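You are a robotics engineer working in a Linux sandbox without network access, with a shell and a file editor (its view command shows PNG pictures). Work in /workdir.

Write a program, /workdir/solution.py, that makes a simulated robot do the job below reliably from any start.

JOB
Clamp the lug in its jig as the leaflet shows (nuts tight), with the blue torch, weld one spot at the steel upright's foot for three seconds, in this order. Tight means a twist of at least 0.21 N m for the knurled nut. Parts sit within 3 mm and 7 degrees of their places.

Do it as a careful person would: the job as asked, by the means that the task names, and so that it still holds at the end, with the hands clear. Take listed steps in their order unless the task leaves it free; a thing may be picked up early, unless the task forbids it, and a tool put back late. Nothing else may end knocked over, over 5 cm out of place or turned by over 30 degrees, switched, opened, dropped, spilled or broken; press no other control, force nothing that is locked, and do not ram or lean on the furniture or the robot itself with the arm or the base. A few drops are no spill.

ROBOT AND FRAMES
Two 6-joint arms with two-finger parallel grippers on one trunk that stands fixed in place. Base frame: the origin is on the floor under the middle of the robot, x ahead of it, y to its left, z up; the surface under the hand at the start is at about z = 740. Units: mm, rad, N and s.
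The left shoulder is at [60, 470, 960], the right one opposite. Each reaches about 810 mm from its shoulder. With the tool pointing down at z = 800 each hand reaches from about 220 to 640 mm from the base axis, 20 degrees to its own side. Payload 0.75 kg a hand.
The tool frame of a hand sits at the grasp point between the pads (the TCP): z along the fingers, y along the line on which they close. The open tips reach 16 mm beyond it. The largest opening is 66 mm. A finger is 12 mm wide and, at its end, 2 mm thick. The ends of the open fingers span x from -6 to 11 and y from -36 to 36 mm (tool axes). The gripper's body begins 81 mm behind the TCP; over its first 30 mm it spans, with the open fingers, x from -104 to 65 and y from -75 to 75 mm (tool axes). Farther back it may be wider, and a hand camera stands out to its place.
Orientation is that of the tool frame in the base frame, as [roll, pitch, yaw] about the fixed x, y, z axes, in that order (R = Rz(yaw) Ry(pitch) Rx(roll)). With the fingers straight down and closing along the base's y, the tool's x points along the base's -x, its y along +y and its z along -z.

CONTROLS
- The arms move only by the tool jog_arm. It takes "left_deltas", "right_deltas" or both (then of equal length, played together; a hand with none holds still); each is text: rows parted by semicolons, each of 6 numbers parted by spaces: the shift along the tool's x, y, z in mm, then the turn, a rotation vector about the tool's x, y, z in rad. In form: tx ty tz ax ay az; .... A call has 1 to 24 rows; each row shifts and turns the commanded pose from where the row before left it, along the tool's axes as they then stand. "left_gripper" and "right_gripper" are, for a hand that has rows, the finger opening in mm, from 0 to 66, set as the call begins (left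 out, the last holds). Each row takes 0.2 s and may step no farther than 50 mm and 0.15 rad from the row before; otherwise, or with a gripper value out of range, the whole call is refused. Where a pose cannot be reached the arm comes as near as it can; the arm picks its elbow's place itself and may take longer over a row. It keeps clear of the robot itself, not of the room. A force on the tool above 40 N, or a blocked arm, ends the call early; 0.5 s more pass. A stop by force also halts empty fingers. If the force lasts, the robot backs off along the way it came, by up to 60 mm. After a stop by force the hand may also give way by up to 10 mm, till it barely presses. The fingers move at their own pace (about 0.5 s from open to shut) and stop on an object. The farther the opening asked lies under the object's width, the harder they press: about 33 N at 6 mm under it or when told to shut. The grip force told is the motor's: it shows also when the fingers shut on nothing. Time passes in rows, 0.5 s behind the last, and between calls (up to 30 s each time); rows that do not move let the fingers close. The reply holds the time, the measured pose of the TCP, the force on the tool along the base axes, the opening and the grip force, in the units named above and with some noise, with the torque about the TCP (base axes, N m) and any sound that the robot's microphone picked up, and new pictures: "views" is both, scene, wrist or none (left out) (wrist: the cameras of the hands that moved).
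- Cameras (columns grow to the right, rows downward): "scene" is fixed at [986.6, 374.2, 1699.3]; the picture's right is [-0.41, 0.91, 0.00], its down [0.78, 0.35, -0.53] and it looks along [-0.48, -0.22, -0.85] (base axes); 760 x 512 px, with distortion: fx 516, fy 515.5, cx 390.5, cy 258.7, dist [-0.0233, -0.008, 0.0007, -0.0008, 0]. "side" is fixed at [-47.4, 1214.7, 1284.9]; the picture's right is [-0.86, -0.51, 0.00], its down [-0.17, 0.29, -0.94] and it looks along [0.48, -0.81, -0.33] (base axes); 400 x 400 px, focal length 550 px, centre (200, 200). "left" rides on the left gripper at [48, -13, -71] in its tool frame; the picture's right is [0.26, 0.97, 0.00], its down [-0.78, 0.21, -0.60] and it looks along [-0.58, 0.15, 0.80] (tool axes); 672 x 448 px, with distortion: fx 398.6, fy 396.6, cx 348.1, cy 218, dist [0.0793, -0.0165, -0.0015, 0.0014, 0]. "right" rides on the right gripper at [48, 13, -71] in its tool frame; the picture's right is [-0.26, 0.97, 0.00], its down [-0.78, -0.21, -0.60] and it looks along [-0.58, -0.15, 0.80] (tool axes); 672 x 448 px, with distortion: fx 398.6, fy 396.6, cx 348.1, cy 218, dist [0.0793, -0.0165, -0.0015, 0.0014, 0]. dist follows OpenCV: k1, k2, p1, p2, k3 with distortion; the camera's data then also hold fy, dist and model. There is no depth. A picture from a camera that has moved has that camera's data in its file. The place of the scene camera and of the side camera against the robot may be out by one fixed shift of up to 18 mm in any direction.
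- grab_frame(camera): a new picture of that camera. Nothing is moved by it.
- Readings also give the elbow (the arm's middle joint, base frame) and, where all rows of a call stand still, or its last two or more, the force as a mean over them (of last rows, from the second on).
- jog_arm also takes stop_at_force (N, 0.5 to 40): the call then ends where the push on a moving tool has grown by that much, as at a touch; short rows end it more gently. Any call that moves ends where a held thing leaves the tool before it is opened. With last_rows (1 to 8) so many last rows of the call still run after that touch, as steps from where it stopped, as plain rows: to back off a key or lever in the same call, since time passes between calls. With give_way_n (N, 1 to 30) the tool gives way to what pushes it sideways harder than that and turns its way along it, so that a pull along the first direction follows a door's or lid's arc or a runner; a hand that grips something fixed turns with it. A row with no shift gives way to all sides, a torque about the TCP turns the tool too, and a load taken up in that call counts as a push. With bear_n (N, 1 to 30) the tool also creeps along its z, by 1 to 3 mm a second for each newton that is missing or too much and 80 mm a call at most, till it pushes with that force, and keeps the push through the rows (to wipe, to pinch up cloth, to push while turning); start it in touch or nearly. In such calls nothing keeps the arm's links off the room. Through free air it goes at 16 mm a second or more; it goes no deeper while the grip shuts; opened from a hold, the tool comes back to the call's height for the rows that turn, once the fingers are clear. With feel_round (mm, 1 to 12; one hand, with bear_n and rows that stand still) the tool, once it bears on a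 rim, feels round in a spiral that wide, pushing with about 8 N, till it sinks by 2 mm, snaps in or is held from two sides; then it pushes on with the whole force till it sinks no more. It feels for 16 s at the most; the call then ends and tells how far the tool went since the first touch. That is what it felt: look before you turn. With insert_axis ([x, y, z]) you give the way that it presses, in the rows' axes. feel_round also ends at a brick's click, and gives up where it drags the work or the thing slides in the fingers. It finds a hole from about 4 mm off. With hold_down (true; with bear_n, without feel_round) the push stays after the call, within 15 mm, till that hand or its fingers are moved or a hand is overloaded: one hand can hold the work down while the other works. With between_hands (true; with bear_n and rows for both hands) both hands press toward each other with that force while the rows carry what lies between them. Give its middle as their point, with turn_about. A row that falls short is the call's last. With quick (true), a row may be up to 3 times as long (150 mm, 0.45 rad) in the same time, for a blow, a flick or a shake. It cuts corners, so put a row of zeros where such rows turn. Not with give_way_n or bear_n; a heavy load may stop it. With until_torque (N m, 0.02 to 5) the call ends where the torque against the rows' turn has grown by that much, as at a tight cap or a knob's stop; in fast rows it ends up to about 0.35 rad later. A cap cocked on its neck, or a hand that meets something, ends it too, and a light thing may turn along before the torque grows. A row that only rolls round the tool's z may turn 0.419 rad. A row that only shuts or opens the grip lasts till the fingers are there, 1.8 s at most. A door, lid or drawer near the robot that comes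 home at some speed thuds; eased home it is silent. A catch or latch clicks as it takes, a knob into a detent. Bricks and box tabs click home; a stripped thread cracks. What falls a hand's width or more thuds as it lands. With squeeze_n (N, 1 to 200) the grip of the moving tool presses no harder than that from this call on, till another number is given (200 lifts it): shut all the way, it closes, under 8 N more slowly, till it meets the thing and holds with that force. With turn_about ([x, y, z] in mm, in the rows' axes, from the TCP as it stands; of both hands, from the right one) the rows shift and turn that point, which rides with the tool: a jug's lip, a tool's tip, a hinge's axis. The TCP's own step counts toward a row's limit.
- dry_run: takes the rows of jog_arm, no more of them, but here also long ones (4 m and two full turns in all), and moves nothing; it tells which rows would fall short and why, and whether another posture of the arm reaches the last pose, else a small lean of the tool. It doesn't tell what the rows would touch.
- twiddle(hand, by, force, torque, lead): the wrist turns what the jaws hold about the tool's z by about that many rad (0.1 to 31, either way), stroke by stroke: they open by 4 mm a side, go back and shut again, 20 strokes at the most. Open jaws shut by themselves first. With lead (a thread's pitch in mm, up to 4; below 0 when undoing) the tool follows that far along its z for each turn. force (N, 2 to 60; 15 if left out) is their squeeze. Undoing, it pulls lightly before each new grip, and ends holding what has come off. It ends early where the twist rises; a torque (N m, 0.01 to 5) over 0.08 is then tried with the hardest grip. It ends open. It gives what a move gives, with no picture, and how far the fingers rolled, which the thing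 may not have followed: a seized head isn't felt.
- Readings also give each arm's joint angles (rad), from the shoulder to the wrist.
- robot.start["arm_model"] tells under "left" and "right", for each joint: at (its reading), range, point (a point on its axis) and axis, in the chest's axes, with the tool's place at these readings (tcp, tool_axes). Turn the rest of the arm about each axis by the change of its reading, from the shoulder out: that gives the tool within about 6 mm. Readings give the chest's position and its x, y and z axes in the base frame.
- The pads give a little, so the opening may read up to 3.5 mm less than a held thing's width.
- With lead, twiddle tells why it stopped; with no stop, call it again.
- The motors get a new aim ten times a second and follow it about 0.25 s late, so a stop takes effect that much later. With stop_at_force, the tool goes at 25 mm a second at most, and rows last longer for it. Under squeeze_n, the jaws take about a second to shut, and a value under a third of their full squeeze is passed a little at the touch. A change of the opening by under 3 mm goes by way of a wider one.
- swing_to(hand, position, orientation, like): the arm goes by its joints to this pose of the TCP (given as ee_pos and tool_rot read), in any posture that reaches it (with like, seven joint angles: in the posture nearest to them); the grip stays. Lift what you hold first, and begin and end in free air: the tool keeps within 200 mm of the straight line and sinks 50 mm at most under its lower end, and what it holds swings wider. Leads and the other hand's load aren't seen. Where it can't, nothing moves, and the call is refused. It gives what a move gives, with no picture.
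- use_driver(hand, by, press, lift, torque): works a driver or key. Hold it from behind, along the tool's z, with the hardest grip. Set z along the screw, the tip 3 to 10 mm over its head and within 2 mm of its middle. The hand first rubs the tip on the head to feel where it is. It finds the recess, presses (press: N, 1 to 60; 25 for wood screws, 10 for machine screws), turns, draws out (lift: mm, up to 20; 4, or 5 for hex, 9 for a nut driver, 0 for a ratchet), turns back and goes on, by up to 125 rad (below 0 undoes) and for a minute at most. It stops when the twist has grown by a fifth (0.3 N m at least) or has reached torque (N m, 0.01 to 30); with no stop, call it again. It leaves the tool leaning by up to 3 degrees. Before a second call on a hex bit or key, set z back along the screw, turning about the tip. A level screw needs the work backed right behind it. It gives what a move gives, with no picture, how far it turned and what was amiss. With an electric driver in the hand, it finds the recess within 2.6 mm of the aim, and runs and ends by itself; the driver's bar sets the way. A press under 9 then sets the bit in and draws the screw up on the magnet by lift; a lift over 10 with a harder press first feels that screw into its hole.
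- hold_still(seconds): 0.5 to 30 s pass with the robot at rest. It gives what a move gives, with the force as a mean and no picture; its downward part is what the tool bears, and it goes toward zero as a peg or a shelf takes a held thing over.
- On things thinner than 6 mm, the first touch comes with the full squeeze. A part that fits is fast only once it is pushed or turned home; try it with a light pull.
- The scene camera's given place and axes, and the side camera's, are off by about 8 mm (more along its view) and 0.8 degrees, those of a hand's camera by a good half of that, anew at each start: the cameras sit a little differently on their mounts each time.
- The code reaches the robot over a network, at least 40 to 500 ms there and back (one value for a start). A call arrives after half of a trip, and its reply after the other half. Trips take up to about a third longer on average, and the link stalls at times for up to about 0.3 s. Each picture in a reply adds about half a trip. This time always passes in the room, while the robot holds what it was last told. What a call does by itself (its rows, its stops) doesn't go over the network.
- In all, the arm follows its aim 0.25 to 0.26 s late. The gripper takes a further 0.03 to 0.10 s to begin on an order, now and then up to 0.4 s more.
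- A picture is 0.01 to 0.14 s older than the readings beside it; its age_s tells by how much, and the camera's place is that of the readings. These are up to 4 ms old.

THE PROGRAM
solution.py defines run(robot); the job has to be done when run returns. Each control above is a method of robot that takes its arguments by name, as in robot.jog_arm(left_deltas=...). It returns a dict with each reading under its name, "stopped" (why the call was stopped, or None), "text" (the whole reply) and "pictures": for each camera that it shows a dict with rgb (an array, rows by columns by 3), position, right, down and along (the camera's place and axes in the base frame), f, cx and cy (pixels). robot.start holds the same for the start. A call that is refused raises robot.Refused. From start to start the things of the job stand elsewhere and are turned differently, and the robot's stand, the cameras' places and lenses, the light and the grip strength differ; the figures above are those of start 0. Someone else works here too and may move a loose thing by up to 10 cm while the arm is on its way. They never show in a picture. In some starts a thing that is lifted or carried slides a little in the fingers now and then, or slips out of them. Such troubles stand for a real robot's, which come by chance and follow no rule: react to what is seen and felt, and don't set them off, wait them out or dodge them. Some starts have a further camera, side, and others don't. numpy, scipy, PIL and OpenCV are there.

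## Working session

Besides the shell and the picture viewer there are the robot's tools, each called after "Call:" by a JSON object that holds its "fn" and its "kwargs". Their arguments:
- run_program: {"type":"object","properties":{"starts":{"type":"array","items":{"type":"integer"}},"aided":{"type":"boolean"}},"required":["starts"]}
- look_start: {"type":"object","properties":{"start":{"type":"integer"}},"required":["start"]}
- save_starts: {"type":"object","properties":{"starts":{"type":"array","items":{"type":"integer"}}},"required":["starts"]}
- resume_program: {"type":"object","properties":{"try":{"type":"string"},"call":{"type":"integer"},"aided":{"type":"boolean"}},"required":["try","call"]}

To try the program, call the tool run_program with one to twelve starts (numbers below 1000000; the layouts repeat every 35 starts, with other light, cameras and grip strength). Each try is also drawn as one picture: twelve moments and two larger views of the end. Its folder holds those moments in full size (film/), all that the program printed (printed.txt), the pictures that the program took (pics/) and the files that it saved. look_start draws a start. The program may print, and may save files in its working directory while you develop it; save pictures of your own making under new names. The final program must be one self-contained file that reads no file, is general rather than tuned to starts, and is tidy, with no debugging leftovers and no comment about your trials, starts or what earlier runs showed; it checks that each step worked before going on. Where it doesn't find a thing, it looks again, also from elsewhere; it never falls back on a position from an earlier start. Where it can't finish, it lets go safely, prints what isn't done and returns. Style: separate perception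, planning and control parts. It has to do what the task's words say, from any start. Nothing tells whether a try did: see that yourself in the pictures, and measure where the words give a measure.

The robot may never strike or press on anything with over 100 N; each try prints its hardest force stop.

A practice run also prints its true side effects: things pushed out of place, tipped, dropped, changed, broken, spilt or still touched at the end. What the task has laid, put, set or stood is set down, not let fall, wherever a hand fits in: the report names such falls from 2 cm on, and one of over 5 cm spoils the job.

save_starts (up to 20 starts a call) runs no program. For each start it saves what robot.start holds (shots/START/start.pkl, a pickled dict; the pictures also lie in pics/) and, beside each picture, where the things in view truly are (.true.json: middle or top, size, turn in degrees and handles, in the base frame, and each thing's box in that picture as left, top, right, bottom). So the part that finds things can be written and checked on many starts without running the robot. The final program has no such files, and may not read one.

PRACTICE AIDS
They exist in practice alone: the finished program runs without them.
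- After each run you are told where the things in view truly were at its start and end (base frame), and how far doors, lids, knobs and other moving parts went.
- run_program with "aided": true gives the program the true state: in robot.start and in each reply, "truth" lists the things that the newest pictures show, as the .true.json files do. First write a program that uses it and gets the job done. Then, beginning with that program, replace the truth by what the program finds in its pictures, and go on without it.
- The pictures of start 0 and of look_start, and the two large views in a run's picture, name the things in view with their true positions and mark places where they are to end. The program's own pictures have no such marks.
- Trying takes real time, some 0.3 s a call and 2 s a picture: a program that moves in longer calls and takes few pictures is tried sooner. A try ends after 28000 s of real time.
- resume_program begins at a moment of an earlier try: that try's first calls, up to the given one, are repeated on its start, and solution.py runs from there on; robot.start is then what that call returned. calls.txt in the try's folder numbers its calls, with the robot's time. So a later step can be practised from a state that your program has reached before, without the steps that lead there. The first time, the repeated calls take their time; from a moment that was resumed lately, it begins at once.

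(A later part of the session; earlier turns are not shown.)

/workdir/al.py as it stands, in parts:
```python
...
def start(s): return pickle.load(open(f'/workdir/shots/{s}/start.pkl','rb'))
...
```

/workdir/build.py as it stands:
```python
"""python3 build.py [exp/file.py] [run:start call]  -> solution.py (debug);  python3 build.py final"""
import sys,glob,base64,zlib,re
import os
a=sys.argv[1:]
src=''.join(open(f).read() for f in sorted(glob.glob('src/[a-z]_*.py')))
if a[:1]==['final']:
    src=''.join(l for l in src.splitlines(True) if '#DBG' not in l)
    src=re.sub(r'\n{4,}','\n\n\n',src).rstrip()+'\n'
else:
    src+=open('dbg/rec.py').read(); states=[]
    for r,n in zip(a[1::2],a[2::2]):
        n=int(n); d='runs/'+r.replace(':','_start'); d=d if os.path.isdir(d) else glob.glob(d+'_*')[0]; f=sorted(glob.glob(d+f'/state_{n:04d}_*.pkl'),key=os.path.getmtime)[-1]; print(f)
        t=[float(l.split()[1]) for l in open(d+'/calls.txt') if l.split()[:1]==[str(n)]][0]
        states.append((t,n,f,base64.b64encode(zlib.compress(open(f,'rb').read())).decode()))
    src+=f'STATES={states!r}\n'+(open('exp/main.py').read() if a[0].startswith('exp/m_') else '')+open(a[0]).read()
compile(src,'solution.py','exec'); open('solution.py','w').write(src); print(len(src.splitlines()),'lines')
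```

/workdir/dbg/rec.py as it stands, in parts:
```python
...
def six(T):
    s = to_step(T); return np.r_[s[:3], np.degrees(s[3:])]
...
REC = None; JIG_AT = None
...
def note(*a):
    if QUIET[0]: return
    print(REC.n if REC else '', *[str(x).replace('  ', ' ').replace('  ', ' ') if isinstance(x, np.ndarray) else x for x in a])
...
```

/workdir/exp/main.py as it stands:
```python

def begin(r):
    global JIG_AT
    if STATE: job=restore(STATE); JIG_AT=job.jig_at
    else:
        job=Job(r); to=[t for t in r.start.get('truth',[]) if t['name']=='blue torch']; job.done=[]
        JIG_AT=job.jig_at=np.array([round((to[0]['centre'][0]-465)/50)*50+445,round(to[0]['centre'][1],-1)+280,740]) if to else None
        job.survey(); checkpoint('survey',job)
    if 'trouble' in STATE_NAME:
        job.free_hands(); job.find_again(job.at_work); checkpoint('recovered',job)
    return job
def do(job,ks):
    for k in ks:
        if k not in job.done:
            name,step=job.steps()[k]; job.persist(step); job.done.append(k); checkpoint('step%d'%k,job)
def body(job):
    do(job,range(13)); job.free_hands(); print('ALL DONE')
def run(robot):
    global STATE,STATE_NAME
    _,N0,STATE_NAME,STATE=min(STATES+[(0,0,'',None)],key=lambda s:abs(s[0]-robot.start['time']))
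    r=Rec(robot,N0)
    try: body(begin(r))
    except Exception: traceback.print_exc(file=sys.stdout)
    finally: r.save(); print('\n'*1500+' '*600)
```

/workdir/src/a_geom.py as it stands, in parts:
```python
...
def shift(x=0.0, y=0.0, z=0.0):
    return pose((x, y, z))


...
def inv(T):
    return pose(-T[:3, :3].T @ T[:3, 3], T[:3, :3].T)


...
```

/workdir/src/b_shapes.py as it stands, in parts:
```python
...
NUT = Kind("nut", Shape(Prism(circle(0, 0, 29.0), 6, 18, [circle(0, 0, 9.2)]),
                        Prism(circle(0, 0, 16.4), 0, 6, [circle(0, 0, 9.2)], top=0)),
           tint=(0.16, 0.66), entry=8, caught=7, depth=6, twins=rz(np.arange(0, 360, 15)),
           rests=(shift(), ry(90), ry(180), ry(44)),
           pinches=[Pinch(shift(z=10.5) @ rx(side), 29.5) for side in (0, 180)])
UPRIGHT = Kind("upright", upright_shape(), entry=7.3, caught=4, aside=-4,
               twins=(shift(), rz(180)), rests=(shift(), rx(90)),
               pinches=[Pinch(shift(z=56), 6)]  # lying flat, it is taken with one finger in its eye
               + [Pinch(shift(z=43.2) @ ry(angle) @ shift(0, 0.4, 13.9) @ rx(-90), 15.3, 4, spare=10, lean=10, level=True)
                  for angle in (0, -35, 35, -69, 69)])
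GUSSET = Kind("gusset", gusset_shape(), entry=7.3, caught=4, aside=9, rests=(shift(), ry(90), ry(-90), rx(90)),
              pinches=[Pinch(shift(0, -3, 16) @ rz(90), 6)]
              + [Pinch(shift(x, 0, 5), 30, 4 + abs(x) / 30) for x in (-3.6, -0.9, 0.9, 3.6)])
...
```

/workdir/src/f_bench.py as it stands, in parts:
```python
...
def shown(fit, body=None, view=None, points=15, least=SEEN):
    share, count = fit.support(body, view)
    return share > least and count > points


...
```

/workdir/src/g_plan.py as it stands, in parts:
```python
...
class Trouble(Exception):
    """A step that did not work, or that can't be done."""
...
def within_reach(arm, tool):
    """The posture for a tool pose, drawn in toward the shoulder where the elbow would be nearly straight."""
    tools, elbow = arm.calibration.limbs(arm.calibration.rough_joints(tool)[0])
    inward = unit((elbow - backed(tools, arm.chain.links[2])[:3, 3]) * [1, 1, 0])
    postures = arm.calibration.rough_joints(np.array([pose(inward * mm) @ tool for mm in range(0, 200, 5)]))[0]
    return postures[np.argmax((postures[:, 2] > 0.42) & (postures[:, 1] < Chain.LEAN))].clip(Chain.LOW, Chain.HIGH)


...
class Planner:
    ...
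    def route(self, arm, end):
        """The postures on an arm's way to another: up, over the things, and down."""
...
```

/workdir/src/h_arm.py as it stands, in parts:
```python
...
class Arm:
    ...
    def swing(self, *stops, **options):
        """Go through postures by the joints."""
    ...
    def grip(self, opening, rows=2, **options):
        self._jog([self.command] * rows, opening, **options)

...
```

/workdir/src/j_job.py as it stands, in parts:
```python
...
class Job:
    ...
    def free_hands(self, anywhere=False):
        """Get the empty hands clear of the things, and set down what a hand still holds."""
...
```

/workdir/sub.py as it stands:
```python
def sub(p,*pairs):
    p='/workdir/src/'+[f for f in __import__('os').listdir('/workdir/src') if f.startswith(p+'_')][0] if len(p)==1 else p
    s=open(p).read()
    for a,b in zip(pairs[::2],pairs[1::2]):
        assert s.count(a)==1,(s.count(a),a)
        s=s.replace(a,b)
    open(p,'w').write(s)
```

```bash
cd /workdir; cat src/h_arm.py src/z_run.py src/b_shapes.py; cat dbg/rec.py
```

```text
# ======================================================================================
# Control: one arm
# ======================================================================================

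ROW = 0.2  # seconds


class Arm:
    """Moves an arm through true tool poses. It leads each joint by what weight and friction hold it back."""

    PLAY = np.array([3.5, 3, 2, 1.5, 1, 2]) / 1000
    MOST_PLAY = np.array([6, 15, 15, 1.5, 1, 2]) / 1000

    def __init__(self, robot, hand):
        self.robot, self.hand = robot, hand
        self.chain = Chain(robot.start["arm_model"][hand], robot.start["chest position"])
        self.calibration = Calibration(self.chain)
        self.held, self.hold, self.held_gap = None, None, 0.0  # the thing in the fingers, and its pose in the tool frame
        self._note(robot.start)
        self.mount = true_mount(robot.start["pictures"][hand], hand, self.gap)[0]
        self.heading, self.trim, self.play = np.zeros(6), np.zeros(6), self.PLAY.copy()
        self.anchor()

    @property
    def tool(self):
        return self.calibration.tool(self.q)

    def _note(self, reply):
        position, angles, self.gap, self.force, self.moment = (
            np.array(reply[f"{self.hand}_{name}"]) for name in ("ee_pos", "tool_rot", "finger_gap", "force", "moment"))
        self.q = self.chain.joints(pose(position, Rotation.from_euler("xyz", angles).as_matrix()))
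        self.time, self.heard, self.readings = reply["time"], reply.get("heard", ""), reply[f"{self.hand}_joint angles"]
        if self.held:
            self.held.rest_at(self.tool @ self.hold)

    def anchor(self):
        """Rows go on from the last commanded pose. A swing to where the arm stands makes that pose known."""
        self.command, self.wanted, self.heading, self.adrift = self.q.copy(), self.q.copy(), np.zeros(6), True
        command = self.q + self._lag(self.q)
        tool = self.chain.forward(command)
        with contextlib.suppress(self.robot.Refused):
            self._note(self.robot.swing_to(hand=self.hand, position=tool[:3, 3].tolist(), like=self.readings,
                                           orientation=Rotation.from_matrix(tool[:3, :3]).as_euler("xyz").tolist()))
            self.command, self.adrift = command, False
        if self.adrift: note("ADRIFT")  #DBG

    def view(self):
        picture = self.robot.grab_frame(camera=self.hand)["pictures"][self.hand]
        self.q = self.chain.joints(camera_pose(picture) @ inv(told_mount(self.hand)))
        view = View(picture, Frame(self.tool), self.mount)
        mask_hand(view, self.tool, self.gap, FINGER_HULLS)
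        return view

    def _parted(self, start, end):
        """The postures that lead on from one to another in steps that are short enough for a row."""
        distance, angle = apart(*self.chain.forward(np.array([start, end])))
        if distance < 47 and angle < 8.2:
            return [end]
        return self._parted(start, (start + end) / 2) + self._parted((start + end) / 2, end)

    def _jog(self, commands, opening=None, **options):
        """Send postures as rows; tells why the arm stopped short of the last, if it did."""
        path = [self.command]
        for command in commands:
            path += self._parted(path[-1], command)
        poses = self.chain.forward(np.array(path))
        rows = [" ".join(f"{v:.6f}" for v in to_step(inv(a) @ b)) for a, b in itertools.pairwise(poses)]
        if opening is not None:
            options[f"{self.hand}_gripper"] = float(np.clip(opening, 0, OPEN))
        stopped, self.command = None, path[-1]
        while rows and not stopped:
            try:
                reply = self.robot.jog_arm(**{f"{self.hand}_deltas": ";".join(rows[:24])}, **options)
            except self.robot.Refused as refusal:
                self.anchor()
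                raise Trouble(f"a move was refused ({refusal})") from refusal
            self._note(reply)
            stopped, rows = reply["stopped"] or "short" in reply["text"] and "fell short", rows[24:]
            if self.heard: note("HEARD", self.heard)  #DBG
        if stopped:
            note("STOP", self.hand, reply["stopped"], [l for l in reply["text"].split("\n") if "short" in l])  #DBG
            self.anchor()
        if self.held and (self.gap < 0.4 * self.held_gap or "left the tool" in (stopped or "")):
            thing, self.held = self.held, None
            raise Trouble(f"the {thing.kind.name} slipped out of the fingers")
        return stopped

    def _lag(self, q):
        outward = np.array([np.cos(q[0]), np.sin(q[0]), 0])
        elbow = 0.017 * np.sin(q[1] + q[2]) + 0.004 * self.chain.forward(q)[:3, 2] @ outward
        sag = np.array([0, 0.013 * np.sin(q[1]) + 0.5 * elbow, elbow, 0, 0, 0])
        return self.trim - sag + self.heading * (self.play + 0.5 * np.abs(sag))

    def _learn(self, start, turned_at):
        """After a long move the miss tells of the joints' sag, after a short one also of their play."""
        miss = self.wanted - self.q
        miss *= 0.7 * (((self.q - turned_at) * self.heading > 0.002) | (miss * self.heading > 0))
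        stretch = 1 + np.cos(self.q[2])
        effect = np.array([[2 * stretch, stretch], [stretch, 1]])  # misses of shoulder and elbow that cancel count less
        miss[1:3] = np.linalg.solve(effect + 0.2 * np.eye(2), effect @ miss[1:3])
        if np.abs(self.wanted - start).max() > 0.1:
            self.trim, self.play = self.trim + miss, 0.8 * self.play + 0.2 * self.PLAY
        else:
            play = (self.play + self.heading * miss / 2).clip(0, self.MOST_PLAY)
            self.trim, self.play = self.trim + miss - self.heading * (play - self.play), play

    def follow(self, postures, free=True, start=None, **options):
        """Pass through postures. A move through free air also teaches how far the joints trail."""
        start = self.q if start is None else start
        commands, turned_at, furthest = [], start.copy(), start.copy()
        for q in postures:
            back = (np.abs(q - furthest) > 0.0012) & (np.sign(q - furthest) != self.heading)
            turned_at[back], self.heading[back] = furthest[back], np.sign(q - furthest)[back]
            furthest = np.where((q - furthest) * self.heading > 0, q, furthest)
            commands.append(q + self._lag(q))
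        self.wanted = postures[-1]
        stopped = self._jog(commands + commands[-1:], **options)
        if REC: REC.log[-1]["ctl"] = dict(hand=self.hand, free=free, held=self.held and self.held.kind.name, **{k: getattr(self, k).copy() for k in "q wanted command heading trim play".split()}, start=start)  #DBG
        if free:
            if stopped or apart(*self.chain.forward(np.array([self.q, self.wanted])))[0] > 25 + 25 * self.adrift:
                raise Trouble(f"the {self.hand} arm was held up")
            if self.adrift:
                self.anchor()
            else:
                self._learn(start, turned_at)
        return stopped

    def swing(self, *stops, **options):
        """Go through postures by the joints."""
        postures = []
        for start, end in itertools.pairwise([self.wanted, *stops]):
            poses = self.chain.forward(np.linspace(start, end, 9))
            way = np.sum([apart(a, b) for a, b in itertools.pairwise(poses)], 0)
            count = int(0.99 + max(*way / [36, 6.5], *np.abs(end - start) / 0.2))
            postures += list(np.linspace(start, end, count + 1)[1:])
        postures = [self.wanted, *postures[:-1], stops[-1]]
        ease_in, ease_out = 0.7 * postures[0] + 0.3 * postures[1], 0.7 * postures[-1] + 0.3 * postures[-2]
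        self.follow([ease_in, *postures[1:-1], ease_out, postures[-1]], **options)

    def glide(self, *tools, pace=12.0, **options):
        """Go along straight lines through tool poses, `pace` mm a row."""
        postures, last = [], self.tool
        for tool in tools:
            if self.calibration.margin(tool) < -0.12:
                raise Trouble(f"a pose is out of the {self.hand} arm's reach")
            distance, angle = apart(last, tool)
            count = 1 + int(max(distance / pace, angle / 5))
            postures += [self.calibration.joints(nudged(last, mismatch(last, tool) * k / count))
                         for k in range(1, count + 1)]
            last = tool
        return self.follow(postures, **options)

    def steer(self, sideways, down=0.0):
        """A fine move on from the last one. Where it can, the wrist, which has the least play, does the sideways part."""
        tool = self.calibration.tool(self.wanted)
        wrist = backed(tool, self.chain.links[2])[:3, 3]
        lever = apply(tool, PAD)[2] - wrist[2]
        swung = shift(*sideways) @ tool
        if lever < -90:
            swung = pose(wrist) @ from_step([0, 0, 0, -sideways[1] / lever, sideways[0] / lever, 0]) @ pose(-wrist) @ tool
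        down = max(0.0, down + (swung - tool)[2, 3])
        postures = [self.calibration.joints(shift(z=-mm) @ swung) for mm in np.linspace(0, down, 2 + int(down / 1.3))]
        return self.follow(postures, free=False, start=self.wanted)

    def settle(self, tool, within):
        for leniency in (1, 1, 1.2, 1.5, 2, 2.5):
            if apart(self.tool @ pose(PAD), tool @ pose(PAD))[0] < within * leniency:
                break
            self.glide(tool, pace=1)

    def grip(self, opening, rows=2, **options):
        self._jog([self.command] * rows, opening, **options)

    def let_go(self):
        self.held = None
        self.grip(self.gap + 14)
        away = backed(self.tool, 35)
        self.glide(away if self.calibration.margin(away) > -0.1 else shift(z=15) @ self.tool, pace=5, free=False)
        self.grip(OPEN, rows=1)




def run(robot):
    job = Job(robot)
    steps = job.steps()
    try:
        job.survey()
        while steps:
            job.persist(steps[0][1])
            steps.pop(0)
    except (Trouble, robot.Refused) as trouble:
        print(f"Stopped: {trouble}. Not done: {'; '.join(name for name, _ in steps)}.")
    finally:
        for anywhere in (False, True):
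            with contextlib.suppress(Trouble, robot.Refused):
                job.free_hands(anywhere)
                break
# ======================================================================================
# The things of the job. Each frame has z up and its origin on the face that the thing rests on.
# ======================================================================================

JIG_TOP = 20.0
PLATE_TOP = JIG_TOP + 8.0
STUD_X, STUD_TOP = 73.7, JIG_TOP + 27.5
NOZZLE = shift(84) @ ry(135) @ shift(z=71.5)  # the nozzle's mouth on the torch, with z pointing out of it
CRADLE = shift(z=76)  # the torch in its stand


def block(x, y, length, width, z0, z1, **trust):
    return Prism(rectangle(x, y, length, width), z0, z1, **trust)


def peg(x, y, diameter, flat, z0, z1):
    """A pin whose chamfer leaves a flat top."""
    return [Prism(circle(x, y, diameter), z0, z1 - 0.8, top=0, foot=0.3, sides=0.6),
            Prism(circle(x, y, flat), z1 - 0.8, z1, foot=0, sides=0)]


def jig_shape():
    prisms = [block(0, 0, 249.6, 129.6, 0, JIG_TOP - 0.9, foot=0.4)]
    for end in (-1, 1):
        prisms += peg(48 * end, -19, 7.6, 6.2, JIG_TOP, JIG_TOP + 7)
        prisms += peg(STUD_X * end, 0, 7.7, 6.4, JIG_TOP, STUD_TOP)
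        prisms += peg(98 * end, 0, 5.9, 4.8, PLATE_TOP, JIG_TOP + 18.7)
        prisms += [block(98 * end, 0, 23.0, 25.2, JIG_TOP, PLATE_TOP - 0.2, foot=0.4)]
        prisms += [Prism(circle(112.3 * end, y, 10.2), JIG_TOP, JIG_TOP + 3.6, top=0.5, foot=0, sides=0)
                   for y in (-52.4, 52.4)]
    return Shape(*prisms)


def board_shape():
    return Shape(block(0, 0, 190, 190, 0, 7.7), block(0, 45, 190, 80, 7.7, 16.2),
                 *[block(x, -50, 8, 70, 7.7, 20, top=0.5, foot=0.3) for x in (-35, 35)])


def plate_shape():
    holes = [circle(x, -19, 8.6) for x in (-48, 48)] + [rectangle(x, 12, 6.6, 16.6) for x in (-25, 25)]
    return Shape(Prism(rectangle(0, 0, 120, 58), 0, 8, holes + [rectangle(0, -6, 40.6, 6.6)], foot=0.5))


def gusset_shape():
    outline = [(-15, 0), (-8, 0), (-8, -7.4), (8, -7.4), (8, 0), (15, 0), (15, 9.8), (-5, 36.2), (-15, 36.2)]
    return Shape(Prism(outline, -3, 3, place=rz(90) @ rx(90)))


def upright_shape():
    arc = np.radians(np.linspace(21, 159, 13))
    side = np.array([(20, -7.4), (20, 0), (35, 0), (35, 11.8)])
    outline = np.vstack([side, 21.8 * np.c_[np.cos(arc), np.sin(arc)] + [0, 42.4], side[::-1] * [-1, 1]])
    return Shape(Prism(outline, -3, 3, [circle(0, 43.2, 16.3)], rx(90)))


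def torch_shape():
    """The torch's origin lies on the handle's axis under the trigger, and x points to the nozzle."""
    def rounded(size, radius):
        return np.vstack([circle(x, y, 2 * radius, phase=180 + 90 * k)[:7]
                          for k, (x, y) in enumerate(rectangle(0, 0, size - 2 * radius, size - 2 * radius))])
    return Shape(Prism(rounded(32, 8.6), -107, 15, place=ry(90), top=0, foot=0),
                 Prism(rounded(24, 4), -112, 20, place=ry(90), top=0.3, foot=0.3, sides=0),
                 block(0, 0, 35.3, 15.6, 16, 22.4, sides=0),
                 Prism(circle(0, 0, 18), -141, -113, place=ry(90), top=0, foot=0, sides=0),
                 Prism(circle(0, 0, 21.8), 21, 37.6, place=ry(90), foot=0),
                 Prism(circle(0, 0, 11.8), 37.6, 80, place=ry(90), top=0),
                 Prism(circle(0, 0, 17.9), -44, -14, place=NOZZLE, top=0),
                 Prism(circle(0, 0, 13.9), -3, 0, place=NOZZLE, foot=0))


def stand_shape():
    side = np.array([(22, 4.7), (22, 62), (28.4, 76.4), (24.2, 76.4), (17.5, 62), (17.5, 60)])
    fork = np.vstack([side, side[::-1] * [-1, 1]])
    return Shape(block(-41.5, 0, 137.6, 68.6, 0, 4.7, foot=0.5),
                 *[Prism(fork, x - 4, x + 4, place=rz(90) @ rx(90), top=0.5, foot=0.5) for x in (-92.2, 10.8)])


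def hose_shape():
    """The room that the hose takes where it hangs from the torch in its stand to the table; it isn't looked for."""
    path = np.array([(83, 0, 76), (26, -2, 66), (-32, -18, 40), (-72, -52, 16), (-84, -88, 8)])
    return Shape(*[Prism(rectangle(0, 0, 28, 18), -4, np.linalg.norm(way) + 4, top=0, foot=0, sides=1e-6,
                         place=pose(start) @ rz(bearing(way)) @ ry(np.degrees(np.arccos(unit(way)[2]))))
                   for start, way in zip(path, np.diff(path, axis=0))])


@dataclass(eq=False)
class Pinch:
    """A way to hold a thing: the fingertips meet along the y axis of a frame, and come from its upper half."""
    frame: np.ndarray
    width: float
    cost: float = 0.0
    spare: float = 14.0  # how much wider the fingers come
    lean: float = 90.0  # how far they may lean about that axis
    level: bool = False  # whether the hand has to work level to set the thing upright


@dataclass(eq=False)
class Kind:
    name: str
    shape: Shape
    tint: tuple = None  # the logarithms of red over green and of green over blue
    pinches: tuple = ()
    rests: tuple = (shift(),)  # the attitudes in which it stays on a table, the upright one first
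    twins: tuple = (shift(),)  # turns that leave it the same
    entry: float = 0.0  # how high above its seat it meets its pins or its slot
    caught: float = 0.0  # from what height on these guide it
    depth: float = 0.0  # to what height it sinks by itself
    aside: float = 0.0  # how far along y it keeps off its neighbours on the way down


JIG = Kind("jig", jig_shape())
STAND = Kind("stand", stand_shape())
HOSE = Kind("hose", hose_shape())
BOARD = Kind("board", board_shape(), tint=(0.18, 0.29))
PLATE = Kind("plate", plate_shape(), entry=7, caught=6.7, twins=(shift(), shift(z=8) @ ry(180)),
             pinches=[Pinch(shift(x, 0, 6.5), 58, abs(x) / 30) for x in (0, -25, 25)])
CLAMP = Kind("clamp", Shape(Prism(rectangle(0, 0, 62, 22), 0, 12, [circle(-4, 0, 9), circle(20, 0, 7)])),
             tint=(0.8, 0.1), entry=19.5, caught=11.3, twins=(shift(), shift(z=12) @ rx(180)),
             rests=(shift(), rx(90), ry(90), ry(-90)),
             pinches=[Pinch(shift(x, 0, z), 22, abs(x) / 150) for x, z in ((0, 7), (-12, 9), (-23, 9), (20, 9))]
             + [Pinch(shift(z=7) @ rz(90), 62, 2), Pinch(shift(z=6) @ rx(90), 12)])
NUT = Kind("nut", Shape(Prism(circle(0, 0, 29.0), 6, 18, [circle(0, 0, 9.2)]),
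                        Prism(circle(0, 0, 16.4), 0, 6, [circle(0, 0, 9.2)], top=0)),
           tint=(0.16, 0.66), entry=8, caught=7, depth=6, twins=rz(np.arange(0, 360, 15)),
           rests=(shift(), ry(90), ry(180), ry(44)),
           pinches=[Pinch(shift(z=10.5) @ rx(side), 29.5) for side in (0, 180)])
UPRIGHT = Kind("upright", upright_shape(), entry=7.3, caught=4, aside=-4,
               twins=(shift(), rz(180)), rests=(shift(), rx(90)),
               pinches=[Pinch(shift(z=56), 6)]  # lying flat, it is taken with one finger in its eye
               + [Pinch(shift(z=43.2) @ ry(angle) @ shift(0, 0.4, 13.9) @ rx(-90), 15.3, 4, spare=10, lean=10, level=True)
                  for angle in (0, -35, 35, -69, 69)])
GUSSET = Kind("gusset", gusset_shape(), entry=7.3, caught=4, aside=9, rests=(shift(), ry(90), ry(-90), rx(90)),
              pinches=[Pinch(shift(0, -3, 16) @ rz(90), 6)]
              + [Pinch(shift(x, 0, 5), 30, 4 + abs(x) / 30) for x in (-3.6, -0.9, 0.9, 3.6)])
TORCH = Kind("torch", torch_shape(), tint=(-0.32, -0.46), entry=17, rests=(ry(-9), rx(90), rx(-90)),
             pinches=[Pinch(shift(-45, 0, -5), 32)])

# What stands together at the start. The first of each set is found by its colour, which lies around the set's origin.
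SETS = {BOARD: [(BOARD, shift()), (PLATE, shift(0, -50, 20)), (UPRIGHT, shift(-60, 45, 16.6) @ rz(90)),
                (GUSSET, shift(0, 45.5, 16.6)), (GUSSET, shift(60, 45.5, 16.6))],
        TORCH: [(TORCH, shift(45) @ CRADLE), (STAND, shift(45)), (HOSE, shift(-180))],
        CLAMP: [(CLAMP, shift())],
        NUT: [(NUT, shift())]}

# The leaflet: each part and its seat on the jig, in order.
LEAFLET = [(PLATE, shift(z=JIG_TOP)),
           (CLAMP, shift(STUD_X + 4, 0, PLATE_TOP)), (CLAMP, rz(180) @ shift(STUD_X + 4, 0, PLATE_TOP)),
           (NUT, shift(STUD_X, 0, PLATE_TOP + 12)), (NUT, shift(-STUD_X, 0, PLATE_TOP + 12)),
           (UPRIGHT, shift(0, -6, PLATE_TOP)),
           (GUSSET, shift(25, 12.3, PLATE_TOP)), (GUSSET, shift(-25, 12.3, PLATE_TOP))]
CORNER = np.array([0.0, -9.0, PLATE_TOP])  # the upright's foot, on the side without gussets

import sys, pickle, time, base64, zlib, traceback
np.set_printoptions(precision=2, suppress=True, linewidth=170)
class Rec:
    def __init__(s, robot, n0=0):
        s.r = robot; s.log = []; s.start = robot.start; s.Refused = robot.Refused; s.n = n0; s.wait = 0; s.pics = 0; s.t0 = time.time(); s.add('start', {}, robot.start)
        global REC; REC = s
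    def add(s, n, k, r):
        r = dict(r); r['pictures'] = {c: {a: b for a, b in p.items() if a != 'rgb'} for c, p in r.get('pictures', {}).items()}
        s.pics += len(r['pictures'])
        s.log.append(dict(name=n, args=k, reply=r, n=s.n))
    def __getattr__(s, n):
        def f(**k):
            t = time.time(); r = getattr(s.r, n)(**k); s.wait += time.time() - t; s.n += 1; s.add(n, k, r); s.last = r
            return r
        return f
    def save(s):
        pickle.dump(s.log, open('log.pkl', 'wb'))
        print(f'calls {s.n} pics {s.pics} wait {s.wait:.0f} total {time.time()-s.t0:.0f}')
class _P(pickle.Pickler):
    def persistent_id(s, o):
        if isinstance(o, Rec): return 'REC'
        if isinstance(o, (Shape, Kind, type)):
            for k, v in globals().items():
                if v is o and (isinstance(o, (Shape, Kind)) or o.__module__ == Shape.__module__): return k
class _U(pickle.Unpickler):
    def persistent_load(s, k): return globals().get(k)
def checkpoint(name, state):
    _P(open(f'state_{REC.n:04d}_{name}.pkl', 'wb')).dump(state); print(f'== checkpoint {name} call {REC.n} t={time.time()-REC.t0:.0f}')
def restore(blob):
    import io
    job = _U(io.BytesIO(zlib.decompress(base64.b64decode(blob)))).load()
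    for t in job.bench.things + [a.held for a in job.arms if a.held] + [job.at_work] * bool(job.at_work): t.kind = globals()[t.kind.name.upper()]; t.shape = t.kind.shape
    return job
def six(T):
    s = to_step(T); return np.r_[s[:3], np.degrees(s[3:])]
def deg(s): return np.r_[s[:3], np.degrees(s[3:])]
def show(fit, label):
    if not REC: return
    for i, view in enumerate(fit.views):
        im = (255 * (view.rgb[:, :, ::-1] / 255.) ** 0.75).astype(np.uint8).copy()
        for t in fit.traces:
            if t.view is not view or not len(t.local): continue
            for p, f in zip(view.project(apply(t.body.frame.world, t.local)), t.match(1.0)[1]):
                x, y = int(round(p[0])), int(round(p[1]))
                if 0 <= x < im.shape[1] and 0 <= y < im.shape[0]: im[y, x] = (0, 255, 0) if f > 0.5 else (255, 0, 255)
        cv2.imwrite(f'v{REC.n:04d}{"abc"[i]}_{label}.png', im)
def truth(name):
    for e in REC.log[::-1]:
        out = [(t['centre'], t.get('yaw'), t.get('tilt')) for t in e['reply'].get('truth', []) if name in t['name']]
        if out: return out
REC = None; JIG_AT = None
QUIET = [0]
def note(*a):
    if QUIET[0]: return
    print(REC.n if REC else '', *[str(x).replace('  ', ' ').replace('  ', ' ') if isinstance(x, np.ndarray) else x for x in a])
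def describe(T):
    return 'head %.0f lean %.0f camz %.1f' % (bearing(T[:3, 2]) if T[2, 2] > -.999 else bearing(-T[:3, 0]), np.degrees(np.arccos(np.clip(-T[2, 2], -1, 1))), T[2, 0])
def versus(thing):
    if not REC: return ''
    tr = [t for e in REC.log[-2:] for t in e['reply'].get('truth', []) if t['name'].endswith(thing.kind.name)]
    if not tr or JIG_AT is None: return ''
    t = min(tr, key=lambda t: np.linalg.norm(np.array(t['centre']) - JIG_AT - thing.place[:3, 3]))
    return 'TRUE %s %s %s' % (np.array(t['centre']) - JIG_AT, t.get('yaw'), t.get('tilt'))
def ypr(T): return Rotation.from_matrix(T[:3, :3]).as_euler('ZYX', degrees=True).round()
```

```bash
cd /workdir; cat sub.py; cat > tmp/x.py <<'EOF'
from sub import sub
sub('j', '''            arm.grip(0, rows=3, squeeze_n=squeeze)
        for leg''', '''            arm.grip(0, rows=3, squeeze_n=squeeze)
        if arm.gap < NUT.pinches[0].width - 6:
            raise Trouble("the fingers missed the nut")
        for leg''',
'''        gap = arm.gap
        note("stroke''', '''        note("stroke''',
'''        if gap < NUT.pinches[0].width - 6:
            raise Trouble("the fingers slipped off the nut")
''', '')
sub('f', 'if shown(fit, thing) and shown(fit, least=least):', 'if shown(fit, thing, points=0 if len(members) > 1 else 15) and shown(fit, least=least):')
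EOF
python3 - < tmp/x.py; cat exp/m_3.py; cat exp/m_4.py; cat dg; cat pr; ./dg 033 | head -80
```

```text
def sub(p,*pairs):
    p='/workdir/src/'+[f for f in __import__('os').listdir('/workdir/src') if f.startswith(p+'_')][0] if len(p)==1 else p
    s=open(p).read()
    for a,b in zip(pairs[::2],pairs[1::2]):
        assert s.count(a)==1,(s.count(a),a)
        s=s.replace(a,b)
    open(p,'w').write(s)

_full=body
def body(job):
    if STATE: do(job,[0,5])
    else: _full(job)

def body(job):
    arm=job.arms[1]; p=job.planner.side_view(arm,(-0.3,-1,1)); print(p)
    def look(tag,a=arm,p=p):
        v=job.look_from(a,p); job.bench.watch({a:v},job.bench.fixed); u,w=v.project(CORNER[None])[0].astype(int)
        cv2.imwrite('c_%s.png'%tag,cv2.resize(v.rgb[max(0,w-45):w+45,max(0,u-70):u+70,::-1],None,fx=3,fy=3)); print(tag,REC.n,REC.last.get('time'),u,w)
    look('0')
    do(job,[12])
    look('1'); REC.hold_still(seconds=30); REC.hold_still(seconds=30); look('2')
#!/bin/bash
# dg RUN [pattern]
for d in runs/$1_start*; do echo "--- $d"; grep -E "${2:-TROUBLE|STOP|HEARD thud|Refused|Error}" $d/printed.txt | sed 's/  */ /g' | cut -c1-${W:-150}; done
#!/bin/bash
# pr 012:4 [from [to]]
d=runs/$(echo $1 | sed 's/:/_start/'); d=$(ls -d $d ${d}_* 2>/dev/null | head -1)
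grep -v '^ *$' $d/printed.txt | grep -v '^ *~*^*$' | awk -v a=${2:-0} -v b=${3:-99999} '{ if ($1 ~ /^[0-9]+$/) n=$1; if (n>=a && n<=b) print }' | tr -d "'" | sed 's/  */ /g; s/\[ /[/g; s/ \]/]/g' | cut -c1-${W:-200}
--- runs/033_start1051
--- runs/033_start1054
--- runs/033_start1055
56 STOP left stopped in row 8 (left hand): the held thing left the tool; the commanded pose is now the measured one []
57 TROUBLE the plate slipped out of the fingers
860 TROUBLE the torch has moved
874 TROUBLE the hands can't work the torch at the corner
877 TROUBLE the hands can't work the torch at the corner
879 TROUBLE the hands can't work the torch at the corner
881 TROUBLE the hands can't work the torch at the corner
883 TROUBLE the hands can't work the torch at the corner
--- runs/033_start1056
64 STOP left stopped in row 6 (left hand): the held thing left the tool; the commanded pose is now the measured one []
65 TROUBLE the plate slipped out of the fingers
217 STOP left stopped in row 13 (left hand): the held thing left the tool; the commanded pose is now the measured one []
218 TROUBLE the clamp slipped out of the fingers
315 TROUBLE the nut slipped out of the fingers
721 TROUBLE the fingers slipped off the nut
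--- runs/033_start1058
--- runs/033_start1059
162 TROUBLE the clamp has moved
--- runs/033_start1062
646 STOP left stopped in row 13 (left hand): the held thing left the tool; the commanded pose is now the measured one []
752 TROUBLE the upright slipped out of the fingers
961 TROUBLE the gusset has moved
1033 TROUBLE the torch has moved
--- runs/033_start1063
46 STOP left stopped in row 10 (left hand): the held thing left the tool; the commanded pose is now the measured one []
47 TROUBLE the plate slipped out of the fingers
112 STOP right stopped in row 9 (right hand): the held thing left the tool; the commanded pose is now the measured one []
113 TROUBLE the plate slipped out of the fingers
131 TROUBLE the plate has moved
671 TROUBLE the fingers slipped off the nut
--- runs/033_start1067
--- runs/033_start1071
419 TROUBLE the right arm was held up
826 TROUBLE the torch has moved
907 TROUBLE the hands can't work the torch at the corner
910 TROUBLE the hands can't work the torch at the corner
912 TROUBLE the hands can't work the torch at the corner
914 TROUBLE the hands can't work the torch at the corner
916 TROUBLE the hands can't work the torch at the corner
--- runs/033_start1074
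243 STOP right stopped in row 4 (right hand): the held thing left the tool; the commanded pose is now the measured one []
244 TROUBLE the nut slipped out of the fingers
404 STOP right stopped in row 8 (right hand): the held thing left the tool; the commanded pose is now the measured one []
405 TROUBLE the nut slipped out of the fingers
--- runs/033_start1079
321 TROUBLE the clamp does not go down onto its place
```

```bash
cd /workdir; cat > exp/m_5.py <<'EOF'

_bring=Job.bring
TODO={}
def bring(job,move,*a,**k):
    if TODO.get(move.thing.kind):
        f=TODO.pop(move.thing.kind); arm=move.arm
        stops=job.planner.route(arm, within_reach(arm, shift(0,0,75)@move.goal@inv(arm.hold)))
        arm.swing(stops[0], stops[0]*(1-f)+stops[1]*f); note('DROP',move.thing.kind.name,six(move.thing.place))
        arm.grip(30); arm.grip(0); arm.grip(0)
    return _bring(job,move,*a,**k)
Job.bring=bring
def body(job):
    rng=np.random.default_rng(int(abs(REC.start['left_ee_pos'][0])*10))
    if not STATE: TODO.update({UPRIGHT:rng.uniform(0.05,1),GUSSET:rng.uniform(0.05,1)})
    for ks in ([0],[5],[6]):
        try: do(job,ks)
        except Trouble as t: print('GAVE UP',ks,t); job.free_hands()
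    print('ALL DONE')
EOF
python3 build.py exp/m_5.py
```

```text
2321 lines
```

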